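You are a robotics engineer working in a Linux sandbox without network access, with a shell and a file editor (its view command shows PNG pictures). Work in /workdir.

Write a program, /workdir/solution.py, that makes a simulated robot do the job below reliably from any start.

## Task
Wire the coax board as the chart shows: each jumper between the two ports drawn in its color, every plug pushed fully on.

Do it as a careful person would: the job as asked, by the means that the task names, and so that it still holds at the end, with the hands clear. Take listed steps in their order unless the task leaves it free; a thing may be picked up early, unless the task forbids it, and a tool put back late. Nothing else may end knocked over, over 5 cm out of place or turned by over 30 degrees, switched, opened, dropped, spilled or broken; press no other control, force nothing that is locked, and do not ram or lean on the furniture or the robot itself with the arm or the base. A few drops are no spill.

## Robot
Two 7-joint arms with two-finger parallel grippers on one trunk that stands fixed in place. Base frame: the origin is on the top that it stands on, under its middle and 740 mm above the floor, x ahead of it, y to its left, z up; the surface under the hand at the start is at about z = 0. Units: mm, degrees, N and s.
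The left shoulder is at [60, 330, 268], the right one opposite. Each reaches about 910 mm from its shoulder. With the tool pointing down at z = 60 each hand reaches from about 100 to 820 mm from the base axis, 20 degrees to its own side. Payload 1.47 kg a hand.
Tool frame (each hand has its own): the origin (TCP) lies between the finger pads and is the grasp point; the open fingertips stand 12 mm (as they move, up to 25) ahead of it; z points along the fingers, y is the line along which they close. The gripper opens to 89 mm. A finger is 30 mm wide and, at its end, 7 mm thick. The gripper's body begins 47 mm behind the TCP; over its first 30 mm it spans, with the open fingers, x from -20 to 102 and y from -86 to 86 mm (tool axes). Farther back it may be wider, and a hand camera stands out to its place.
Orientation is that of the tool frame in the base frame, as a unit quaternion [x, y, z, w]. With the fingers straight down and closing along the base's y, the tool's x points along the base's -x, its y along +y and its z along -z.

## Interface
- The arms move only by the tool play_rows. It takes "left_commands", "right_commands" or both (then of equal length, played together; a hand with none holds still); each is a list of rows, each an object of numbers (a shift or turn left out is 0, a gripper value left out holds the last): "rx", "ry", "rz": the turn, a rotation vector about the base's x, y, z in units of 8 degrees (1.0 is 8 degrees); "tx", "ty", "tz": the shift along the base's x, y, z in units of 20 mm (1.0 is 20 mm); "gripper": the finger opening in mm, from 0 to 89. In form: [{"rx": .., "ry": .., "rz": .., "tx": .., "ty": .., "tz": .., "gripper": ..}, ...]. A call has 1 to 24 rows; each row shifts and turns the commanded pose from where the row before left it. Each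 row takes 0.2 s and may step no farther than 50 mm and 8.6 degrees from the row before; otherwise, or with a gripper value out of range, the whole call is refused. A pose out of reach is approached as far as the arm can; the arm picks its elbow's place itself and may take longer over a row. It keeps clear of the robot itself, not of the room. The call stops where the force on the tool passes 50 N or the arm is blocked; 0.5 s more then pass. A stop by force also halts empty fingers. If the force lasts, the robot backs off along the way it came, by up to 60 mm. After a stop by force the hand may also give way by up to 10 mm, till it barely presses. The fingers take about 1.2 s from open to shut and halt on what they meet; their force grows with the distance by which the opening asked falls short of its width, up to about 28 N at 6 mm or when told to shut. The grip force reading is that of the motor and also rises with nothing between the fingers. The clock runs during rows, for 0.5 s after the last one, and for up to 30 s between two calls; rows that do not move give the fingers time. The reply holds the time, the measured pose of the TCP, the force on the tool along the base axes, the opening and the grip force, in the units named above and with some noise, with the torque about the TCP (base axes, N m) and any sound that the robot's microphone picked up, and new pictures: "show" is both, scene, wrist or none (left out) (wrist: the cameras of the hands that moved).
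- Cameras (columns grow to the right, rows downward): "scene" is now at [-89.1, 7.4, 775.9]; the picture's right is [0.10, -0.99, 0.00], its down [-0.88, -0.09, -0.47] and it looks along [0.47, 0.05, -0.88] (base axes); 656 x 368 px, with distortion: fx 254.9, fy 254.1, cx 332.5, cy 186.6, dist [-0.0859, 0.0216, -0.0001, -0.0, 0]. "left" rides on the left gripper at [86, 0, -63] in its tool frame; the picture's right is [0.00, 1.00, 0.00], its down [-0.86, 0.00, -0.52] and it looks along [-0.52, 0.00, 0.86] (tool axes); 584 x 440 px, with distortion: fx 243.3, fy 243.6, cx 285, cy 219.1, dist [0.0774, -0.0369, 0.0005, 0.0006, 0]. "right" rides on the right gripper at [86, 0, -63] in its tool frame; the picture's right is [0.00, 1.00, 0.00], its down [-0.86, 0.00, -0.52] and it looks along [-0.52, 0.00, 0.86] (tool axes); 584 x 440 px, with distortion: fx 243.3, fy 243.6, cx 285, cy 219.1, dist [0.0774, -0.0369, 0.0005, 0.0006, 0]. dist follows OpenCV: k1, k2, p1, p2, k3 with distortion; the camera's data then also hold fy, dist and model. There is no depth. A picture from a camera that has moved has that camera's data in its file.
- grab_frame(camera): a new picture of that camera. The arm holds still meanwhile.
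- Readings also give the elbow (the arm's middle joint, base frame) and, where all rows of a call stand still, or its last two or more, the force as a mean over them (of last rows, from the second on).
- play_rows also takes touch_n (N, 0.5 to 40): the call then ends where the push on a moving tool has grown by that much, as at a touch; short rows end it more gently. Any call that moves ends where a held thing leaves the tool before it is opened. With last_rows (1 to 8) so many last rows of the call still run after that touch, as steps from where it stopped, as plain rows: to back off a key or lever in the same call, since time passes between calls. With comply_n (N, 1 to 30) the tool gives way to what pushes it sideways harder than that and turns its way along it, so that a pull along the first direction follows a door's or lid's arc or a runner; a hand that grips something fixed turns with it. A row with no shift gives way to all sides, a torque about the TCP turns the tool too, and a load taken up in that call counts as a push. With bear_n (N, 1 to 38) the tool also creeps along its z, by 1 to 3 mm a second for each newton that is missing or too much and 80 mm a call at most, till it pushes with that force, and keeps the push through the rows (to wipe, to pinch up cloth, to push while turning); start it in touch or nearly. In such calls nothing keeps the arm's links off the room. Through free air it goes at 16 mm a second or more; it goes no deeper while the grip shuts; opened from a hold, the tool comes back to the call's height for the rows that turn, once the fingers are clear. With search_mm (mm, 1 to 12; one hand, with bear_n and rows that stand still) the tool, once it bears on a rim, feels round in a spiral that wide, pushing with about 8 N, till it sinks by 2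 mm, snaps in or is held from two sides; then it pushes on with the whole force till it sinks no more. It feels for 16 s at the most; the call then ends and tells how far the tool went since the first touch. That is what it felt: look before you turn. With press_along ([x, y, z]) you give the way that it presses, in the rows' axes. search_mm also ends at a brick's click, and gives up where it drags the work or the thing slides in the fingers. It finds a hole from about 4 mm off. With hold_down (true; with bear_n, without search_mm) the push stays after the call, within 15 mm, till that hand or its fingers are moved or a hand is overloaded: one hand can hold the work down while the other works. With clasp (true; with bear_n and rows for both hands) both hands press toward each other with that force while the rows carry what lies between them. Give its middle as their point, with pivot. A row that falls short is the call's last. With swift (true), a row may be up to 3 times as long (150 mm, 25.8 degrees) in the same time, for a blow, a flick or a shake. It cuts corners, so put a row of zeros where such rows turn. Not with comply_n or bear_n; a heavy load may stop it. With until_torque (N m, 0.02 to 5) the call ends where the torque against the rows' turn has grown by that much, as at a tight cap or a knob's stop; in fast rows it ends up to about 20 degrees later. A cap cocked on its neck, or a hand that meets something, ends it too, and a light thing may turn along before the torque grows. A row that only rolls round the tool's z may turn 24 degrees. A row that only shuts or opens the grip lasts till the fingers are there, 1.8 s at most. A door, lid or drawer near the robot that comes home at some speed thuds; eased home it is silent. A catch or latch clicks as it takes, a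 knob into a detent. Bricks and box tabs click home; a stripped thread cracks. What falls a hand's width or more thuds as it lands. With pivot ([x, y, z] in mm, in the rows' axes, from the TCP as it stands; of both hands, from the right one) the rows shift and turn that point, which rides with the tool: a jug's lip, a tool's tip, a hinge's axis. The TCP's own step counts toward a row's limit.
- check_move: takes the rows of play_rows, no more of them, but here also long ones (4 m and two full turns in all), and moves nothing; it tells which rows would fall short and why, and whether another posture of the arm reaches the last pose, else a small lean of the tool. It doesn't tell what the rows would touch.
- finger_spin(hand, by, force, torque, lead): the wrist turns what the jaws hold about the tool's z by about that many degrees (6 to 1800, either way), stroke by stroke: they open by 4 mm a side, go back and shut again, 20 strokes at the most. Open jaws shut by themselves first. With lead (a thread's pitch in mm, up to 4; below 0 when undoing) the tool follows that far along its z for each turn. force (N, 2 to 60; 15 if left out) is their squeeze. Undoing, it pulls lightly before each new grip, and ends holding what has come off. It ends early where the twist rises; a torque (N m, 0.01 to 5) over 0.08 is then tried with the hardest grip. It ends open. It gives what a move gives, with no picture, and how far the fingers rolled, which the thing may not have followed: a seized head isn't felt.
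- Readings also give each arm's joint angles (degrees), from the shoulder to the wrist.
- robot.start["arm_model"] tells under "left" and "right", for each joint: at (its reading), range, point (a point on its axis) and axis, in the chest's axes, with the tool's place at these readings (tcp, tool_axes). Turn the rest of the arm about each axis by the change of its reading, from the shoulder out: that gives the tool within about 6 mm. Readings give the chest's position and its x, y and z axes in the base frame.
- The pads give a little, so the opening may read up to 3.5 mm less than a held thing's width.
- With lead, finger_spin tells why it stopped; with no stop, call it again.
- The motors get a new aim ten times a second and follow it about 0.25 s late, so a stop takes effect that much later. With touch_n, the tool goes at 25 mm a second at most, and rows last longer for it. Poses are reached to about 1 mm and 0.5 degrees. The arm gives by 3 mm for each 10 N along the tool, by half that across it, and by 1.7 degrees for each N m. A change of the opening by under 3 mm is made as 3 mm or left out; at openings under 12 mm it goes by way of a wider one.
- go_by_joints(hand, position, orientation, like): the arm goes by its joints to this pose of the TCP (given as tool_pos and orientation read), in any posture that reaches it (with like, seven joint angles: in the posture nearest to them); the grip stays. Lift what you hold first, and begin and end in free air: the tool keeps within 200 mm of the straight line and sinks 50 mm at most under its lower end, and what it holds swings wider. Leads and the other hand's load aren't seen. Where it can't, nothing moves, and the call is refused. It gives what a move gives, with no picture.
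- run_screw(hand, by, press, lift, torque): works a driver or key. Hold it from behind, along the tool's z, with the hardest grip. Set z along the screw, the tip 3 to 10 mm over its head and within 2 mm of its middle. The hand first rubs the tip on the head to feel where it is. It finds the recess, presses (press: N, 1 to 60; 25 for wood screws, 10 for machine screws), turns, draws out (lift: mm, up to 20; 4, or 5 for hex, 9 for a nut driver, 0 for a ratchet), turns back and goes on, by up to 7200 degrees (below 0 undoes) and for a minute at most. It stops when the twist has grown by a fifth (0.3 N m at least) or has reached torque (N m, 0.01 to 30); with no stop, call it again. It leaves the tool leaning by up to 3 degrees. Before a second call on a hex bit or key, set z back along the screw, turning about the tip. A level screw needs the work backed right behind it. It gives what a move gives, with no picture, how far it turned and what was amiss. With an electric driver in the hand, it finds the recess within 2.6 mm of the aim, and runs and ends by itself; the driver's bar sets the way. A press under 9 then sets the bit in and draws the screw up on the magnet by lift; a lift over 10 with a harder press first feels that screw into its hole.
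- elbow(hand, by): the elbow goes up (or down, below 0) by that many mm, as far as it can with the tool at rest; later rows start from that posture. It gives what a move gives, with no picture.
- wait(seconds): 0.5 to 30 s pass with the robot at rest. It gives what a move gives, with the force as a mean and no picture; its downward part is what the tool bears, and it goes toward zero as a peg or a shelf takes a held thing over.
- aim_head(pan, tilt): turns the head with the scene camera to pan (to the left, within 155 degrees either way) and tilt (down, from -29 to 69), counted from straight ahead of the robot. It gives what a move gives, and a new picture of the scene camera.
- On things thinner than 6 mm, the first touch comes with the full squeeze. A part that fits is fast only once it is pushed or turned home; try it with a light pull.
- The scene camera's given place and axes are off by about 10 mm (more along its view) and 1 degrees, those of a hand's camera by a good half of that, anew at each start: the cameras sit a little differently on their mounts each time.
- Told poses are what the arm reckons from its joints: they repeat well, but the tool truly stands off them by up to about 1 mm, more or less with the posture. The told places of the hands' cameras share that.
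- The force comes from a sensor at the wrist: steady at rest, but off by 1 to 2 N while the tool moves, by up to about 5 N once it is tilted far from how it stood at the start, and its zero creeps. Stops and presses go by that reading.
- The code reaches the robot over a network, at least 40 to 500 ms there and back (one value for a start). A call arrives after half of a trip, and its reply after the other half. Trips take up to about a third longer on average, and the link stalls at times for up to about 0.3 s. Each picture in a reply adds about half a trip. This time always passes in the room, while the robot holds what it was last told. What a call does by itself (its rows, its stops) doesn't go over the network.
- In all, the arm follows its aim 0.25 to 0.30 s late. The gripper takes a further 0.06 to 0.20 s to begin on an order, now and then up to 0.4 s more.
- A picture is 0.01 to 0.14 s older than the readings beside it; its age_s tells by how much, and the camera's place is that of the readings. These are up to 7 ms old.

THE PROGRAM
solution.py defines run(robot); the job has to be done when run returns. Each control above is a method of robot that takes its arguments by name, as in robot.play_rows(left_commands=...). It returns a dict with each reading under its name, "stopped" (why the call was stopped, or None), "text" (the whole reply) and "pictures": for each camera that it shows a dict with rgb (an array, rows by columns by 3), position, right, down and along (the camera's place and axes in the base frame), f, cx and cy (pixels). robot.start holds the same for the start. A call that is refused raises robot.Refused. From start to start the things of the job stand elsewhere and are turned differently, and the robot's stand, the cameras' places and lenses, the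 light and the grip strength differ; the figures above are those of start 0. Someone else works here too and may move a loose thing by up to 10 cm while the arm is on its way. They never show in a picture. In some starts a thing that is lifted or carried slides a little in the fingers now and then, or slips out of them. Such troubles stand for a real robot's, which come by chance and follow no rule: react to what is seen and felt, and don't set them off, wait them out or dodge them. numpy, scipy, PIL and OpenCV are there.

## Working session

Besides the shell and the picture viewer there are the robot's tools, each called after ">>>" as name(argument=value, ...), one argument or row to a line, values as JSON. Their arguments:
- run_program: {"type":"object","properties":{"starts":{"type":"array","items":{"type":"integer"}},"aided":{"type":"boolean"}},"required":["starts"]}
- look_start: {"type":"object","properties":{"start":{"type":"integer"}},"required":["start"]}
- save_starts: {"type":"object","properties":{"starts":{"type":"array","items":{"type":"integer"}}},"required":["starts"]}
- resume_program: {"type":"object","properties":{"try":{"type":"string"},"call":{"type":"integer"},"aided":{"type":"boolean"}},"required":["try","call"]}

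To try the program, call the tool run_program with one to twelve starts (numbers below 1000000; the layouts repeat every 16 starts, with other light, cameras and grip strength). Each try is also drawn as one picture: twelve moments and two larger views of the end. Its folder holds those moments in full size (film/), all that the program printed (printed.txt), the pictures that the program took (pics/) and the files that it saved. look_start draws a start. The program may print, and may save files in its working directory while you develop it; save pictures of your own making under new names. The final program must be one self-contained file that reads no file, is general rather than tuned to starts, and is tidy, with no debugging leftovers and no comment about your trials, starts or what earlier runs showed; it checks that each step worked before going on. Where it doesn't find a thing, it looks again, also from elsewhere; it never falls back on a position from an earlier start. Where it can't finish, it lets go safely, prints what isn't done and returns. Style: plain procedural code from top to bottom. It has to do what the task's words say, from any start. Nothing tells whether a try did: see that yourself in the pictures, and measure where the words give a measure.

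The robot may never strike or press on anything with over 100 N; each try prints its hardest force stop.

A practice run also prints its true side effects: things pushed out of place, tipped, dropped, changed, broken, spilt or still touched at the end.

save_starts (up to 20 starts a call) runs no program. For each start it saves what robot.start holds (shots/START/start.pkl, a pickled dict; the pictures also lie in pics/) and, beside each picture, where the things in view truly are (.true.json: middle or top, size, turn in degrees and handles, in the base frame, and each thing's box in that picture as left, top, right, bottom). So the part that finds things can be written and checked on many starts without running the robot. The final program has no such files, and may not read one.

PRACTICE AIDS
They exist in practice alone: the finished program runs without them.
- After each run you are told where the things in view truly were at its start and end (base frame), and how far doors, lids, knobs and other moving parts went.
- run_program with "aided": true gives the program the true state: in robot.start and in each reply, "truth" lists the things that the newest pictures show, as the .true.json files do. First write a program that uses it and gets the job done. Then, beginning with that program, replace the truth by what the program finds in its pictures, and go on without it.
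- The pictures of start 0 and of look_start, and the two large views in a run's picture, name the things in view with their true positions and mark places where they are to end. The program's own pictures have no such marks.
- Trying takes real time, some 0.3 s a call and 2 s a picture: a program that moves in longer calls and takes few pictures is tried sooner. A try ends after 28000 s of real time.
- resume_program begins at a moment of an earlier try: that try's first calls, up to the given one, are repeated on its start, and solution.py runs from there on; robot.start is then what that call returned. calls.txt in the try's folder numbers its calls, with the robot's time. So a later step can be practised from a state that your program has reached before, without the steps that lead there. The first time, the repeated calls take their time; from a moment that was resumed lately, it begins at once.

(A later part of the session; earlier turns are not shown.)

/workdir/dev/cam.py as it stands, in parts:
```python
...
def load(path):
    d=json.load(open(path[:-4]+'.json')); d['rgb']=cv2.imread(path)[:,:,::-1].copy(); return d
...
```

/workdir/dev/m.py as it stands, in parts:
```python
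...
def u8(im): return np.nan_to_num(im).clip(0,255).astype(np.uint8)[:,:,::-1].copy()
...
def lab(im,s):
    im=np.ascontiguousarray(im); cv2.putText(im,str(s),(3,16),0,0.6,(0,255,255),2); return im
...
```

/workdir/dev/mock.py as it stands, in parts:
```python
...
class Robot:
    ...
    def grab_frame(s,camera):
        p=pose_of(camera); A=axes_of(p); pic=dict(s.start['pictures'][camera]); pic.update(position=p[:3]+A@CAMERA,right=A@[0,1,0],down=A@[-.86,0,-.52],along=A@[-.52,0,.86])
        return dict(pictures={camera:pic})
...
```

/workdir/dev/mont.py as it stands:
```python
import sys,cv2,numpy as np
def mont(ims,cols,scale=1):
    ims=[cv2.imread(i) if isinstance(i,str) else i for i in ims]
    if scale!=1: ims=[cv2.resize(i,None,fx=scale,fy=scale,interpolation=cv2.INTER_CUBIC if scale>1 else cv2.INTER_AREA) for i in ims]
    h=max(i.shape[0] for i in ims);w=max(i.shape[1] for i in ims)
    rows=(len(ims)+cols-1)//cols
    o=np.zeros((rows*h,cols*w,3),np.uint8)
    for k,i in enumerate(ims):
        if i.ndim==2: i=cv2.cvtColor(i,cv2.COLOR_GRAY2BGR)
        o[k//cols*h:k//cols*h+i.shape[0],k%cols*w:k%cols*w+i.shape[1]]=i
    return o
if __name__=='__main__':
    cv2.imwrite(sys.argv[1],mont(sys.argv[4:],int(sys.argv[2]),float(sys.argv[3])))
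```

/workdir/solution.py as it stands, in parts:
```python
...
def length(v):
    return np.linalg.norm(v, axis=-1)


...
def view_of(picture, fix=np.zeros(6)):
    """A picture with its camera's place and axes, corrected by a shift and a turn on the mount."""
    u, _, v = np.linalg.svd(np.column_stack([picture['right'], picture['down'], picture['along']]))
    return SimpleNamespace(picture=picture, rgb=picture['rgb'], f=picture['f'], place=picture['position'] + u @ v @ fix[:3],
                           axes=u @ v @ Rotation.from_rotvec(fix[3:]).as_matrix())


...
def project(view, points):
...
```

>>> run_program(
  starts=[512,528,506,522,538,520,487,489,491,493,495,499],
)

```text
start 512: the program ran to its end; ended at 1254 s after 405 calls; force stops 0; side effects: none; picture: runs/038_start512/film.png
truly, at the start (base frame, mm): orange coax jumper middle [111.0, -65.0, 3.0]; orange coax plug middle [119.0, 41.0, 7.0], turned 60.0 degrees; orange coax plug middle [165.0, 27.0, 7.0], turned 13.0 degrees; white coax jumper middle [653.0, 476.0, 3.0]; white coax plug middle [585.0, 394.0, 7.0], turned -17.0 degrees; white coax plug middle [628.0, 373.0, 7.0], turned 148.0 degrees; red coax jumper middle [399.0, 529.0, 3.0]; red coax plug middle [343.0, 438.0, 7.0], turned 1.0 degrees; red coax plug middle [389.0, 423.0, 7.0], turned 155.0 degrees; blue coax jumper middle [166.0, -159.0, 3.0]; blue coax plug middle [169.0, -52.0, 7.0], turned 29.0 degrees; blue coax plug middle [215.0, -64.0, 7.0], turned -4.0 degrees; green coax jumper middle [779.0, 264.0, 3.0]; green coax plug middle [691.0, 205.0, 7.0], turned -34.0 degrees; green coax plug middle [726.0, 172.0, 7.0], turned 132.0 degrees; wiring chart middle [565.0, -26.0, 133.0],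 turned -131.0 degrees
truly, at the end (base frame, mm): orange coax jumper middle [551.0, 303.0, 116.0]; orange coax plug middle [544.0, 219.0, 59.0], turned 12.0 degrees; orange coax plug middle [463.0, 319.0, 59.0], turned -33.0 degrees; white coax jumper middle [326.0, 249.0, 77.0]; white coax plug middle [338.0, 194.0, 59.0], turned -81.0 degrees; white coax plug middle [399.0, 255.0, 59.0], turned 155.0 degrees; red coax jumper middle [353.0, 127.0, 68.0]; red coax plug middle [307.0, 163.0, 59.0], turned -119.0 degrees; red coax plug middle [370.0, 45.0, 59.0], turned 108.0 degrees; blue coax jumper middle [386.0, 92.0, 107.0]; blue coax plug middle [276.0, 131.0, 59.0], turned 41.0 degrees; blue coax plug middle [470.0, 144.0, 59.0], turned -75.0 degrees; green coax jumper middle [328.0, 50.0, 133.0]; green coax plug middle [403.0, 78.0, 59.0], turned 104.0 degrees; green coax plug middle [244.0, 101.0, 59.0], turned -149.0 degrees; wiring chart middle [565.0, -26.0, 133.0], turned -131.0 degrees
All jumpers are wired as the chart shows.

start 528: the program ran to its end; ended at 1204 s after 399 calls; force stops 0; side effects: none; picture: runs/038_start528/film.png
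truly, at the start (base frame, mm): orange coax jumper middle [111.0, -65.0, 3.0]; orange coax plug middle [119.0, 41.0, 7.0], turned 60.0 degrees; orange coax plug middle [165.0, 27.0, 7.0], turned 13.0 degrees; white coax jumper middle [653.0, 476.0, 3.0]; white coax plug middle [585.0, 394.0, 7.0], turned -17.0 degrees; white coax plug middle [628.0, 373.0, 7.0], turned 148.0 degrees; red coax jumper middle [399.0, 529.0, 3.0]; red coax plug middle [343.0, 438.0, 7.0], turned 1.0 degrees; red coax plug middle [389.0, 423.0, 7.0], turned 155.0 degrees; blue coax jumper middle [166.0, -159.0, 3.0]; blue coax plug middle [169.0, -52.0, 7.0], turned 29.0 degrees; blue coax plug middle [215.0, -64.0, 7.0], turned -4.0 degrees; green coax jumper middle [779.0, 264.0, 3.0]; green coax plug middle [691.0, 205.0, 7.0], turned -34.0 degrees; green coax plug middle [726.0, 172.0, 7.0], turned 132.0 degrees; wiring chart middle [565.0, -26.0, 133.0], turned -131.0 degrees
truly, at the end (base frame, mm): orange coax jumper middle [550.0, 306.0, 117.0]; orange coax plug middle [544.0, 219.0, 59.0], turned 20.0 degrees; orange coax plug middle [463.0, 319.0, 59.0], turned -4.0 degrees; white coax jumper middle [328.0, 252.0, 75.0]; white coax plug middle [338.0, 194.0, 59.0], turned -92.0 degrees; white coax plug middle [399.0, 255.0, 59.0], turned 148.0 degrees; red coax jumper middle [380.0, 125.0, 73.0]; red coax plug middle [307.0, 163.0, 59.0], turned 57.0 degrees; red coax plug middle [370.0, 45.0, 59.0], turned -132.0 degrees; blue coax jumper middle [369.0, 171.0, 99.0]; blue coax plug middle [470.0, 144.0, 59.0], turned -54.0 degrees; blue coax plug middle [276.0, 131.0, 59.0], turned 5.0 degrees; green coax jumper middle [321.0, 68.0, 142.0]; green coax plug middle [403.0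, 78.0, 59.0], turned 4.0 degrees; green coax plug middle [245.0, 101.0, 59.0], turned -145.0 degrees; wiring chart middle [565.0, -26.0, 133.0], turned -131.0 degrees
red jumper: the hands are in each other's way
All jumpers are wired as the chart shows.

start 506: the program ran to its end; ended at 1139 s after 415 calls; force stops 0; side effects: none; picture: runs/038_start506/film.png
truly, at the start (base frame, mm): orange coax jumper middle [188.0, -10.0, 3.0]; orange coax plug middle [158.0, 92.0, 7.0], turned 80.0 degrees; orange coax plug middle [206.0, 95.0, 7.0], turned 33.0 degrees; white coax jumper middle [351.0, 587.0, 5.0]; white coax plug middle [348.0, 481.0, 7.0], turned 9.0 degrees; white coax plug middle [389.0, 489.0, 7.0], turned 11.0 degrees; red coax jumper middle [294.0, 578.0, 3.0]; red coax plug middle [226.0, 502.0, 7.0], turned 150.0 degrees; red coax plug middle [263.0, 472.0, 7.0], turned 150.0 degrees; blue coax jumper middle [336.0, -117.0, 3.0]; blue coax plug middle [333.0, -10.0, 7.0], turned 31.0 degrees; blue coax plug middle [380.0, -20.0, 7.0], turned -1.0 degrees; green coax jumper middle [502.0, 574.0, 3.0]; green coax plug middle [482.0, 470.0, 7.0], turned 165.0 degrees; green coax plug middle [530.0, 470.0, 7.0], turned 176.0 degrees; wiring chart middle [634.0, 127.0, 133.0], turned -79.0 degrees
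truly, at the end (base frame, mm): orange coax jumper middle [357.0, 349.0, 101.0]; orange coax plug middle [302.0, 403.0, 59.0], turned -51.0 degrees; orange coax plug middle [430.0, 390.0, 59.0], turned 79.0 degrees; white coax jumper middle [242.0, 267.0, 92.0]; white coax plug middle [302.0, 226.0, 59.0], turned -64.0 degrees; white coax plug middle [302.0, 313.0, 59.0], turned 125.0 degrees; red coax jumper middle [385.0, 177.0, 140.0]; red coax plug middle [430.0, 143.0, 59.0], turned 130.0 degrees; red coax plug middle [302.0, 182.0, 59.0], turned -99.0 degrees; blue coax jumper middle [328.0, 241.0, 103.0]; blue coax plug middle [430.0, 284.0, 59.0], turned -120.0 degrees; blue coax plug middle [302.0, 138.0, 59.0], turned 51.0 degrees; green coax jumper middle [337.0, 175.0, 108.0]; green coax plug middle [302.0, 94.0, 59.0], turned -101.0 degrees; green coax plug middle [430.0, 190.0, 59.0], turned 146.0 degrees
All jumpers are wired as the chart shows.

start 522: the program ran to its end; ended at 1211 s after 429 calls; force stops 0; side effects: none; picture: runs/038_start522/film.png
truly, at the start (base frame, mm): orange coax jumper middle [188.0, -10.0, 3.0]; orange coax plug middle [158.0, 92.0, 7.0], turned 80.0 degrees; orange coax plug middle [206.0, 95.0, 7.0], turned 33.0 degrees; white coax jumper middle [351.0, 587.0, 5.0]; white coax plug middle [348.0, 481.0, 7.0], turned 9.0 degrees; white coax plug middle [389.0, 489.0, 7.0], turned 11.0 degrees; red coax jumper middle [294.0, 578.0, 3.0]; red coax plug middle [226.0, 502.0, 7.0], turned 150.0 degrees; red coax plug middle [263.0, 472.0, 7.0], turned 150.0 degrees; blue coax jumper middle [336.0, -117.0, 3.0]; blue coax plug middle [333.0, -10.0, 7.0], turned 31.0 degrees; blue coax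 plug middle [380.0, -20.0, 7.0], turned -1.0 degrees; green coax jumper middle [502.0, 574.0, 3.0]; green coax plug middle [482.0, 470.0, 7.0], turned 165.0 degrees; green coax plug middle [530.0, 470.0, 7.0], turned 176.0 degrees; wiring chart middle [634.0, 127.0, 133.0], turned -79.0 degrees
truly, at the end (base frame, mm): orange coax jumper middle [356.0, 348.0, 104.0]; orange coax plug middle [302.0, 403.0, 59.0], turned -56.0 degrees; orange coax plug middle [430.0, 390.0, 59.0], turned 88.0 degrees; white coax jumper middle [246.0, 267.0, 88.0]; white coax plug middle [302.0, 226.0, 59.0], turned -77.0 degrees; white coax plug middle [302.0, 313.0, 59.0], turned 144.0 degrees; red coax jumper middle [375.0, 134.0, 141.0]; red coax plug middle [430.0, 143.0, 59.0], turned 128.0 degrees; red coax plug middle [302.0, 182.0, 59.0], turned -106.0 degrees; blue coax jumper middle [380.0, 197.0, 113.0]; blue coax plug middle [302.0, 138.0, 59.0], turned 72.0 degrees; blue coax plug middle [430.0, 284.0, 59.0], turned -163.0 degrees; green coax jumper middle [335.0, 173.0, 92.0]; green coax plug middle [302.0, 94.0, 59.0], turned -84.0 degrees; green coax plug middle [430.0, 190.0, 59.0], turned 122.0 degrees
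All jumpers are wired as the chart shows.

start 538: the program ran to its end; ended at 1280 s after 426 calls; force stops 0; side effects: none; picture: runs/038_start538/film.png
truly, at the start (base frame, mm): orange coax jumper middle [188.0, -10.0, 3.0]; orange coax plug middle [158.0, 92.0, 7.0], turned 80.0 degrees; orange coax plug middle [206.0, 95.0, 7.0], turned 33.0 degrees; white coax jumper middle [351.0, 587.0, 5.0]; white coax plug middle [348.0, 481.0, 7.0], turned 9.0 degrees; white coax plug middle [390.0, 489.0, 7.0], turned 11.0 degrees; red coax jumper middle [295.0, 578.0, 3.0]; red coax plug middle [226.0, 502.0, 7.0], turned 150.0 degrees; red coax plug middle [263.0, 472.0, 7.0], turned 150.0 degrees; blue coax jumper middle [336.0, -117.0, 3.0]; blue coax plug middle [333.0, -10.0, 7.0], turned 31.0 degrees; blue coax plug middle [380.0, -20.0, 7.0], turned -1.0 degrees; green coax jumper middle [502.0, 574.0, 3.0]; green coax plug middle [482.0, 470.0, 7.0], turned 165.0 degrees; green coax plug middle [530.0, 470.0, 7.0], turned 176.0 degrees; wiring chart middle [635.0, 127.0, 133.0], turned -79.0 degrees
truly, at the end (base frame, mm): orange coax jumper middle [355.0, 349.0, 113.0]; orange coax plug middle [302.0, 403.0, 59.0], turned -61.0 degrees; orange coax plug middle [430.0, 390.0, 59.0], turned 91.0 degrees; white coax jumper middle [245.0, 268.0, 89.0]; white coax plug middle [302.0, 226.0, 59.0], turned -73.0 degrees; white coax plug middle [302.0, 313.0, 59.0], turned 140.0 degrees; red coax jumper middle [384.0, 207.0, 94.0]; red coax plug middle [430.0, 143.0, 59.0], turned 130.0 degrees; red coax plug middle [302.0, 182.0, 59.0], turned -107.0 degrees; blue coax jumper middle [403.0, 178.0, 88.0]; blue coax plug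 middle [302.0, 138.0, 59.0], turned 71.0 degrees; blue coax plug middle [430.0, 283.0, 59.0], turned -80.0 degrees; green coax jumper middle [339.0, 174.0, 110.0]; green coax plug middle [302.0, 94.0, 59.0], turned -95.0 degrees; green coax plug middle [430.0, 190.0, 59.0], turned 150.0 degrees
All jumpers are wired as the chart shows.

start 520: the program ran to its end; ended at 1206 s after 444 calls; force stops 0; side effects: none; picture: runs/038_start520/film.png
truly, at the start (base frame, mm): orange coax jumper middle [102.0, -98.0, 3.0]; orange coax plug middle [107.0, 8.0, 7.0], turned 61.0 degrees; orange coax plug middle [153.0, -5.0, 7.0], turned 14.0 degrees; white coax jumper middle [292.0, 581.0, 3.0]; white coax plug middle [286.0, 474.0, 7.0], turned 19.0 degrees; white coax plug middle [333.0, 482.0, 7.0], turned -176.0 degrees; red coax jumper middle [92.0, 503.0, 3.0]; red coax plug middle [119.0, 400.0, 7.0], turned 47.0 degrees; red coax plug middle [162.0, 422.0, 7.0], turned -159.0 degrees; blue coax jumper middle [439.0, -71.0, 3.0]; blue coax plug middle [363.0, 3.0, 7.0], turned 76.0 degrees; blue coax plug middle [403.0, 30.0, 7.0], turned 44.0 degrees; green coax jumper middle [380.0, 658.0, 3.0]; green coax plug middle [412.0, 556.0, 7.0], turned 179.0 degrees; wiring chart middle [614.0, 245.0, 133.0], turned -86.0 degrees
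truly, at the end (base frame, mm): orange coax jumper middle [307.0, 360.0, 73.0]; orange coax plug middle [252.0, 403.0, 59.0], turned -66.0 degrees; orange coax plug middle [380.0, 390.0, 59.0], turned 34.0 degrees; white coax jumper middle [192.0, 267.0, 93.0]; white coax plug middle [252.0, 226.0, 59.0], turned -72.0 degrees; white coax plug middle [252.0, 313.0, 59.0], turned 119.0 degrees; red coax jumper middle [308.0, 219.0, 95.0]; red coax plug middle [252.0, 182.0, 59.0], turned -1.0 degrees; red coax plug middle [380.0, 143.0, 59.0], turned 32.0 degrees; blue coax jumper middle [276.0, 240.0, 104.0]; blue coax plug middle [380.0, 284.0, 59.0], turned -113.0 degrees; blue coax plug middle [252.0, 138.0, 59.0], turned 91.0 degrees; green coax jumper middle [282.0, 177.0, 109.0]; green coax plug middle [252.0, 94.0, 59.0], turned -91.0 degrees; green coax plug middle [380.0, 190.0, 59.0], turned 113.0 degrees
All jumpers are wired as the chart shows.

start 487: the program ran to its end; ended at 1172 s after 417 calls; force stops 0; side effects: none; picture: runs/038_start487/film.png
truly, at the start (base frame, mm): orange coax jumper middle [139.0, -68.0, 3.0]; orange coax plug middle [105.0, 35.0, 7.0], turned 21.0 degrees; orange coax plug middle [150.0, 34.0, 7.0], turned 172.0 degrees; white coax jumper middle [367.0, 596.0, 3.0]; white coax plug middle [302.0, 511.0, 7.0], turned -15.0 degrees; red coax jumper middle [149.0, 584.0, 3.0]; red coax plug middle [138.0, 478.0, 7.0], turned 26.0 degrees; red coax plug middle [186.0, 484.0, 7.0], turned -179.0 degrees; blue coax jumper middle [236.0, -91.0, 3.0]; blue coax plug middle [220.0, 10.0, 7.0], turned -2.0 degrees; blue coax plug middle [263.0, 16.0, 7.0], turned 11.0 degrees; green coax jumper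 middle [544.0, 588.0, 3.0]; green coax plug middle [466.0, 516.0, 7.0], turned -24.0 degrees; green coax plug middle [506.0, 489.0, 7.0], turned 141.0 degrees; wiring chart middle [579.0, 195.0, 133.0], turned -85.0 degrees
truly, at the end (base frame, mm): orange coax jumper middle [330.0, 448.0, 104.0]; orange coax plug middle [380.0, 390.0, 59.0], turned 73.0 degrees; orange coax plug middle [252.0, 403.0, 59.0], turned -62.0 degrees; white coax jumper middle [193.0, 270.0, 93.0]; white coax plug middle [251.0, 227.0, 60.0], turned -73.0 degrees; white coax plug middle [252.0, 313.0, 59.0], turned 133.0 degrees; red coax jumper middle [338.0, 177.0, 141.0]; red coax plug middle [380.0, 143.0, 59.0], turned 141.0 degrees; red coax plug middle [252.0, 182.0, 59.0], turned -104.0 degrees; blue coax jumper middle [277.0, 244.0, 108.0]; blue coax plug middle [380.0, 284.0, 59.0], turned -149.0 degrees; blue coax plug middle [252.0, 138.0, 59.0], turned 90.0 degrees; green coax jumper middle [281.0, 178.0, 106.0]; green coax plug middle [252.0, 94.0, 59.0], turned -81.0 degrees; green coax plug middle [380.0, 190.0, 59.0], turned 107.0 degrees
All jumpers are wired as the chart shows.

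start 489: the program ran to its end; ended at 1261 s after 421 calls; force stops 0; side effects: none; picture: runs/038_start489/film.png
truly, at the start (base frame, mm): orange coax jumper middle [178.0, -95.0, 3.0]; orange coax plug middle [221.0, 2.0, 7.0], turned 40.0 degrees; orange coax plug middle [260.0, -27.0, 7.0], turned -7.0 degrees; white coax jumper middle [394.0, 589.0, 4.0]; white coax plug middle [332.0, 504.0, 7.0], turned -22.0 degrees; white coax plug middle [375.0, 484.0, 7.0], turned -23.0 degrees; red coax jumper middle [213.0, 616.0, 3.0]; red coax plug middle [171.0, 518.0, 7.0], turned 9.0 degrees; red coax plug middle [218.0, 509.0, 7.0], turned 163.0 degrees; blue coax jumper middle [304.0, -123.0, 3.0]; blue coax plug middle [334.0, -20.0, 7.0], turned 14.0 degrees; blue coax plug middle [376.0, -43.0, 7.0], turned -19.0 degrees; green coax jumper middle [430.0, 644.0, 3.0]; green coax plug middle [417.0, 537.0, 7.0], turned 14.0 degrees; green coax plug middle [465.0, 543.0, 7.0], turned -178.0 degrees; wiring chart middle [650.0, 148.0, 133.0], turned -87.0 degrees
truly, at the end (base frame, mm): orange coax jumper middle [362.0, 365.0, 67.0]; orange coax plug middle [430.0, 390.0, 59.0], turned 23.0 degrees; white coax jumper middle [337.0, 284.0, 148.0]; white coax plug middle [302.0, 313.0, 59.0], turned 136.0 degrees; white coax plug middle [302.0, 226.0, 59.0], turned -115.0 degrees; red coax jumper middle [367.0, 114.0, 103.0]; red coax plug middle [430.0, 143.0, 59.0], turned 115.0 degrees; red coax plug middle [302.0, 182.0, 59.0], turned -107.0 degrees; blue coax jumper middle [371.0, 203.0, 91.0]; blue coax plug middle [302.0, 138.0, 59.0], turned -70.0 degrees; blue coax plug middle [430.0, 284.0, 59.0], turned 14.0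 degrees; green coax jumper middle [340.0, 170.0, 68.0]; green coax plug middle [302.0, 94.0, 59.0], turned -88.0 degrees; green coax plug middle [430.0, 190.0, 59.0], turned 134.0 degrees
All jumpers are wired as the chart shows.

start 491: the program ran to its end; ended at 1441 s after 505 calls; force stops 0; side effects: none; picture: runs/038_start491/film.png
truly, at the start (base frame, mm): orange coax jumper middle [177.0, -45.0, 5.0]; orange coax plug middle [100.0, 29.0, 7.0], turned 36.0 degrees; orange coax plug middle [128.0, 46.0, 7.0], turned 38.0 degrees; white coax jumper middle [331.0, 626.0, 3.0]; white coax plug middle [303.0, 523.0, 7.0], turned 7.0 degrees; white coax plug middle [351.0, 521.0, 7.0], turned 173.0 degrees; red coax jumper middle [211.0, 581.0, 3.0]; red coax plug middle [136.0, 505.0, 7.0], turned -12.0 degrees; red coax plug middle [177.0, 480.0, 7.0], turned 142.0 degrees; blue coax jumper middle [234.0, -88.0, 5.0]; blue coax plug middle [269.0, 9.0, 7.0], turned 147.0 degrees; blue coax plug middle [312.0, -9.0, 7.0], turned 146.0 degrees; green coax jumper middle [579.0, 580.0, 3.0]; green coax plug middle [523.0, 488.0, 7.0], turned -9.0 degrees; green coax plug middle [569.0, 474.0, 7.0], turned 157.0 degrees; wiring chart middle [556.0, 152.0, 133.0], turned -100.0 degrees
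truly, at the end (base frame, mm): orange coax jumper middle [330.0, 442.0, 73.0]; orange coax plug middle [380.0, 390.0, 59.0], turned 48.0 degrees; orange coax plug middle [252.0, 403.0, 59.0], turned -15.0 degrees; white coax jumper middle [211.0, 267.0, 53.0]; white coax plug middle [252.0, 226.0, 59.0], turned -82.0 degrees; white coax plug middle [252.0, 313.0, 59.0], turned 146.0 degrees; red coax jumper middle [332.0, 97.0, 97.0]; red coax plug middle [380.0, 142.0, 59.0], turned 142.0 degrees; red coax plug middle [251.0, 182.0, 59.0], turned -114.0 degrees; blue coax jumper middle [276.0, 232.0, 79.0]; blue coax plug middle [380.0, 284.0, 59.0], turned -113.0 degrees; blue coax plug middle [252.0, 138.0, 59.0], turned 27.0 degrees; green coax jumper middle [330.0, 140.0, 150.0]; green coax plug middle [380.0, 190.0, 59.0], turned 115.0 degrees; green coax plug middle [252.0, 94.0, 59.0], turned -101.0 degrees
All jumpers are wired as the chart shows.

start 493: the program ran to its end; ended at 1170 s after 405 calls; force stops 1, the hardest at 50 N; side effects: none; picture: runs/038_start493/film.png
truly, at the start (base frame, mm): orange coax jumper middle [212.0, -40.0, 3.0]; orange coax plug middle [146.0, 43.0, 7.0], turned 102.0 degrees; orange coax plug middle [189.0, 64.0, 7.0], turned 56.0 degrees; white coax jumper middle [351.0, 589.0, 3.0]; white coax plug middle [332.0, 485.0, 7.0], turned 12.0 degrees; white coax plug middle [380.0, 487.0, 7.0], turned 178.0 degrees; red coax jumper middle [223.0, 655.0, 3.0]; red coax plug middle [223.0, 548.0, 7.0], turned 32.0 degrees; red coax plug middle [270.0, 559.0, 7.0], turned -174.0 degrees; blue coax jumper middle [434.0, -144.0, 3.0]; blue coax plug middle [373.0, -57.0, 7.0], turned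 65.0 degrees; blue coax plug middle [417.0, -39.0, 7.0], turned 33.0 degrees; green coax jumper middle [445.0, 589.0, 3.0]; green coax plug middle [463.0, 485.0, 7.0], turned 172.0 degrees; wiring chart middle [655.0, 304.0, 133.0], turned -89.0 degrees
truly, at the end (base frame, mm): orange coax jumper middle [382.0, 445.0, 106.0]; orange coax plug middle [430.0, 390.0, 59.0], turned 59.0 degrees; orange coax plug middle [302.0, 403.0, 59.0], turned -71.0 degrees; white coax jumper middle [358.0, 275.0, 106.0]; white coax plug middle [302.0, 313.0, 59.0], turned 99.0 degrees; white coax plug middle [302.0, 226.0, 59.0], turned -86.0 degrees; red coax jumper middle [376.0, 158.0, 152.0]; red coax plug middle [430.0, 143.0, 59.0], turned 115.0 degrees; red coax plug middle [301.0, 181.0, 60.0], turned -94.0 degrees; blue coax jumper middle [329.0, 241.0, 95.0]; blue coax plug middle [430.0, 284.0, 59.0], turned -120.0 degrees; blue coax plug middle [302.0, 138.0, 59.0], turned 47.0 degrees; green coax jumper middle [331.0, 175.0, 105.0]; green coax plug middle [302.0, 94.0, 59.0], turned -86.0 degrees; green coax plug middle [430.0, 190.0, 59.0], turned 102.0 degrees
All jumpers are wired as the chart shows.

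start 495: the program ran to its end; ended at 1105 s after 396 calls; force stops 0; side effects: none; picture: runs/038_start495/film.png
truly, at the start (base frame, mm): orange coax jumper middle [93.0, -115.0, 3.0]; orange coax plug middle [107.0, -9.0, 7.0], turned 56.0 degrees; orange coax plug middle [152.0, -26.0, 7.0], turned 9.0 degrees; white coax jumper middle [346.0, 614.0, 3.0]; white coax plug middle [296.0, 520.0, 7.0], turned -6.0 degrees; white coax plug middle [342.0, 507.0, 7.0], turned 160.0 degrees; blue coax jumper middle [430.0, -73.0, 3.0]; blue coax plug middle [348.0, -4.0, 7.0], turned 80.0 degrees; blue coax plug middle [386.0, 25.0, 7.0], turned 48.0 degrees; green coax jumper middle [477.0, 602.0, 3.0]; green coax plug middle [403.0, 526.0, 7.0], turned -22.0 degrees; green coax plug middle [444.0, 501.0, 7.0], turned 143.0 degrees; wiring chart middle [619.0, 335.0, 133.0], turned -95.0 degrees
truly, at the end (base frame, mm): orange coax jumper middle [305.0, 359.0, 74.0]; orange coax plug middle [252.0, 403.0, 59.0], turned -71.0 degrees; orange coax plug middle [380.0, 390.0, 59.0], turned 34.0 degrees; white coax jumper middle [194.0, 267.0, 89.0]; white coax plug middle [252.0, 226.0, 59.0], turned -82.0 degrees; white coax plug middle [252.0, 313.0, 59.0], turned 130.0 degrees; red coax jumper middle [318.0, 135.0, 149.0]; red coax plug middle [379.0, 142.0, 60.0], turned 114.0 degrees; red coax plug middle [252.0, 182.0, 59.0], turned -107.0 degrees; blue coax jumper middle [280.0, 237.0, 104.0]; blue coax plug middle [380.0, 284.0, 59.0], turned -75.0 degrees; blue coax plug middle [252.0, 138.0, 59.0], turned 90.0 degrees; green coax jumper middle [280.0, 177.0, 107.0]; green coax plug middle [252.0, 94.0, 59.0], turned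 -74.0 degrees; green coax plug middle [380.0, 190.0, 59.0], turned 91.0 degrees
All jumpers are wired as the chart shows.

start 499: the program ran to its end; ended at 1154 s after 426 calls; force stops 0; side effects: none; picture: runs/038_start499/film.png
truly, at the start (base frame, mm): orange coax jumper middle [228.0, -152.0, 5.0]; orange coax plug middle [190.0, -53.0, 7.0], turned 8.0 degrees; orange coax plug middle [237.0, -46.0, 8.0], turned -5.0 degrees; white coax jumper middle [293.0, 647.0, 5.0]; white coax plug middle [325.0, 545.0, 7.0], turned -149.0 degrees; white coax plug middle [366.0, 569.0, 7.0], turned -148.0 degrees; red coax jumper middle [196.0, 629.0, 3.0]; red coax plug middle [130.0, 546.0, 7.0], turned 139.0 degrees; red coax plug middle [173.0, 525.0, 7.0], turned 150.0 degrees; blue coax jumper middle [273.0, -97.0, 3.0]; blue coax plug middle [292.0, 7.0, 7.0], turned -20.0 degrees; blue coax plug middle [337.0, -10.0, 7.0], turned -20.0 degrees; green coax jumper middle [351.0, 581.0, 3.0]; green coax plug middle [371.0, 477.0, 7.0], turned 51.0 degrees; green coax plug middle [415.0, 496.0, 7.0], turned -165.0 degrees; wiring chart middle [592.0, 351.0, 133.0], turned -92.0 degrees
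truly, at the end (base frame, mm): orange coax jumper middle [302.0, 358.0, 75.0]; orange coax plug middle [252.0, 403.0, 59.0], turned -78.0 degrees; orange coax plug middle [380.0, 391.0, 60.0], turned 50.0 degrees; white coax jumper middle [190.0, 268.0, 102.0]; white coax plug middle [252.0, 226.0, 59.0], turned -55.0 degrees; white coax plug middle [252.0, 313.0, 59.0], turned 101.0 degrees; red coax jumper middle [318.0, 134.0, 147.0]; red coax plug middle [379.0, 142.0, 60.0], turned 114.0 degrees; red coax plug middle [252.0, 182.0, 59.0], turned -107.0 degrees; blue coax jumper middle [279.0, 241.0, 103.0]; blue coax plug middle [380.0, 284.0, 59.0], turned -117.0 degrees; blue coax plug middle [252.0, 138.0, 59.0], turned 44.0 degrees; green coax jumper middle [281.0, 177.0, 110.0]; green coax plug middle [252.0, 94.0, 59.0], turned -89.0 degrees; green coax plug middle [380.0, 190.0, 59.0], turned 104.0 degrees
All jumpers are wired as the chart shows.
```

```bash
cd /workdir/dev; cmp ../solution.py final_038.py && echo same; ls ../runs/038_start489/pics/*.png | tail -6 | xargs -n1 basename | tr '\n' ' '; echo; grep -vn "play_rows$\|grab_frame$\|go_by_joints$\|wait$" ../runs/038_start493/calls.txt | head -20 | cut -c1-160; cat > t36.py <<'E'
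from m import *
import json
ims=[]
for f in sorted(glob.glob('/workdir/runs/038_start489/pics/*_left.json'))[-5:]:
    p=json.load(open(f)); p['rgb']=cv2.imread(f[:-4]+'png')[:,:,::-1]; p['position']=np.array(p['position']); v=view_of(p)
    P=np.array([302,403,55.]); u=project(v,P); r=int(60*v.f/length(v.place-P))
    if 0<u[0]<584 and 0<u[1]<440: ims.append(lab(cv2.resize(cv2.getRectSubPix(u8(v.rgb),(2*r,2*r),tuple(map(float,u))),(420,420),interpolation=cv2.INTER_CUBIC),f.split('/')[-1][:3]))
cv2.imwrite('a.png',mont(ims,len(ims),1))
E
python3 t36.py
```

```text
same
420_right.png 422_right.png 464_left.png 467_left.png 471_left.png 475_left.png 
```

View /workdir/dev/a.png

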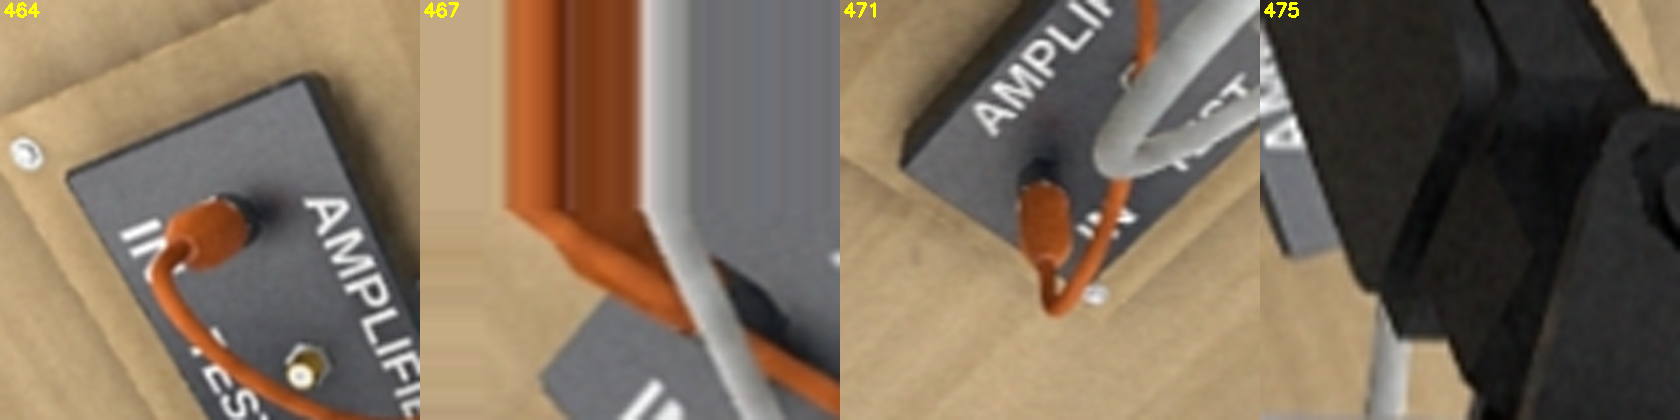

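View /workdir/runs/038_start489/film.png

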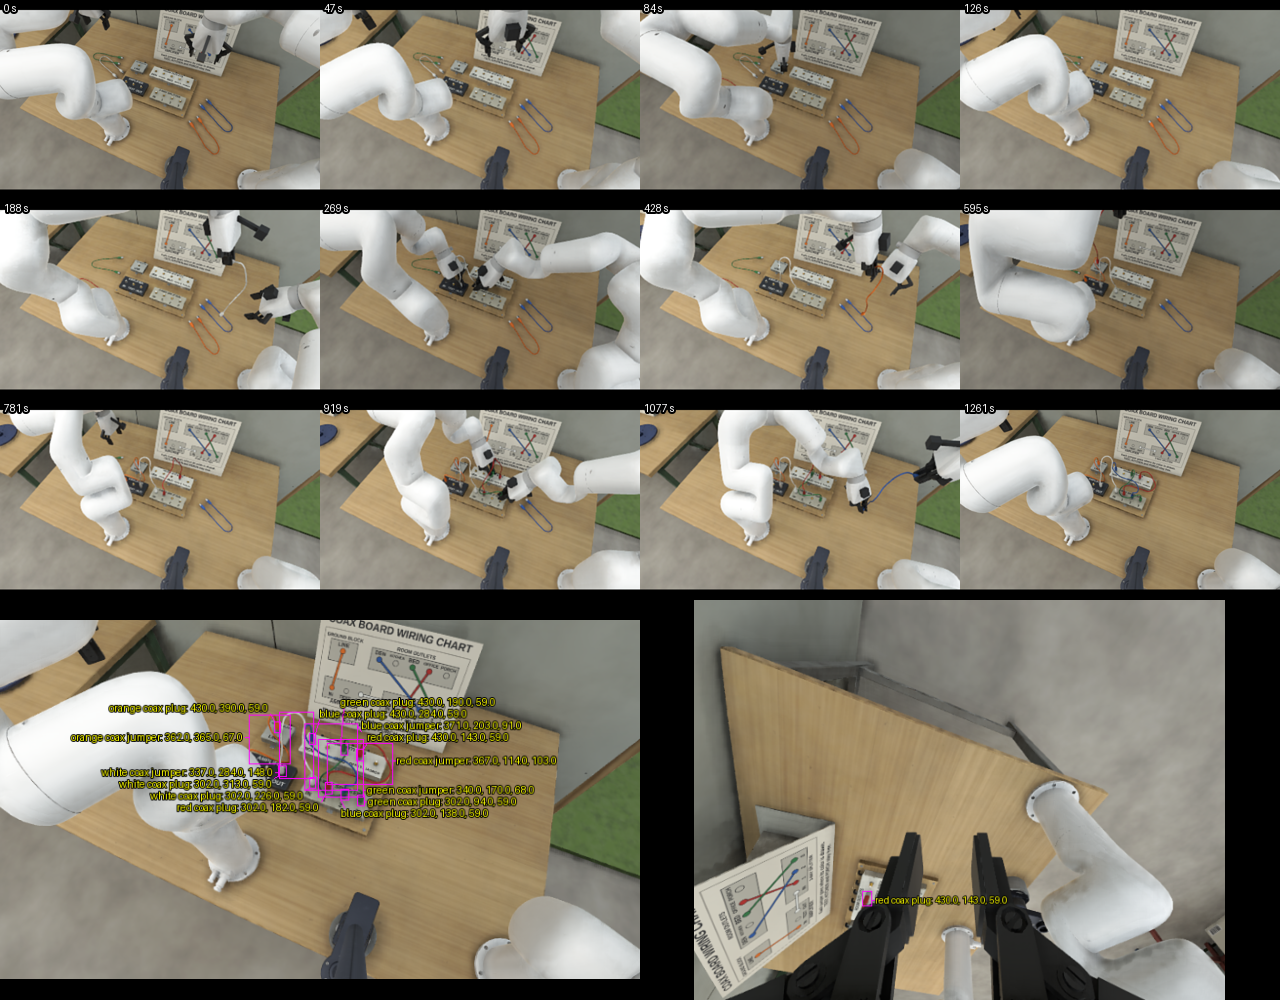

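```bash
cd /workdir; grep grab_frame runs/038_start489/calls.txt | tail -4; tail -2 runs/038_start489/calls.txt; cat > solution.py <<'E'
def run(robot):
    reply = robot.grab_frame(camera='left')
    print([t['centre'] for t in reply.get('truth') or [] if 'orange coax plug' in t['name']])
E
```

```text
407 1222.2 s grab_frame
410 1228.4 s grab_frame
414 1238.9 s grab_frame
418 1249.9 s grab_frame
420 1259.0 s play_rows
421 1260.8 s go_by_joints
```

>>> resume_program(
  try="038_start489",
  call=413,
  aided=true,
)

```text
start 489: the program ran to its end; ended at 1239 s after 1 calls; force stops 0; side effects: none; picture: runs/039_start489/film.png
truly, at the start (base frame, mm): orange coax jumper middle [178.0, -95.0, 3.0]; orange coax plug middle [221.0, 2.0, 7.0], turned 40.0 degrees; orange coax plug middle [260.0, -27.0, 7.0], turned -7.0 degrees; white coax jumper middle [394.0, 589.0, 4.0]; white coax plug middle [332.0, 504.0, 7.0], turned -22.0 degrees; white coax plug middle [375.0, 484.0, 7.0], turned -23.0 degrees; red coax jumper middle [213.0, 616.0, 3.0]; red coax plug middle [171.0, 518.0, 7.0], turned 9.0 degrees; red coax plug middle [218.0, 509.0, 7.0], turned 163.0 degrees; blue coax jumper middle [304.0, -123.0, 3.0]; blue coax plug middle [334.0, -20.0, 7.0], turned 14.0 degrees; blue coax plug middle [376.0, -43.0, 7.0], turned -19.0 degrees; green coax jumper middle [430.0, 644.0, 3.0]; green coax plug middle [417.0, 537.0, 7.0], turned 14.0 degrees; green coax plug middle [465.0, 543.0, 7.0], turned -178.0 degrees; wiring chart middle [650.0, 148.0, 133.0], turned -87.0 degrees
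truly, at the end (base frame, mm): orange coax jumper middle [362.0, 365.0, 67.0]; orange coax plug middle [302.0, 403.0, 59.0], turned -54.0 degrees; orange coax plug middle [430.0, 390.0, 59.0], turned 23.0 degrees; white coax jumper middle [337.0, 284.0, 148.0]; white coax plug middle [302.0, 313.0, 59.0], turned 136.0 degrees; white coax plug middle [302.0, 226.0, 59.0], turned -115.0 degrees; red coax jumper middle [367.0, 114.0, 103.0]; red coax plug middle [430.0, 143.0, 59.0], turned 115.0 degrees; red coax plug middle [302.0, 182.0, 59.0], turned -107.0 degrees; blue coax jumper middle [371.0, 203.0, 91.0]; blue coax plug middle [302.0, 138.0, 59.0], turned -70.0 degrees; blue coax plug middle [430.0, 284.0, 59.0], turned 14.0 degrees; green coax jumper middle [340.0, 170.0, 68.0]; green coax plug middle [302.0, 94.0, 59.0], turned -88.0 degrees; green coax plug middle [430.0, 190.0, 59.0], turned 134.0 degrees; wiring chart middle [650.0, 148.0, 133.0], turned -87.0 degrees
[[302.0, 403.0, 59.0], [430.0, 390.0, 59.0]]
```

```bash
cd /workdir; cp dev/final_038.py solution.py; cmp solution.py runs/038_start489/solution.py && echo "restored: same as the tested file"
```

```text
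restored: same as the tested file
```

```bash
cd /workdir; python3 -c "import solution; print(callable(solution.run))"; grep -nE "note\(|tag\(|trace|open\(|pickle|truth" solution.py | head; grep -c "print(" solution.py; cat runs/038_start*/printed.txt | sort | uniq -c; rm -rf __pycache__
```

```text
True
3
     12 All jumpers are wired as the chart shows.
      1 red jumper: the hands are in each other's way
```

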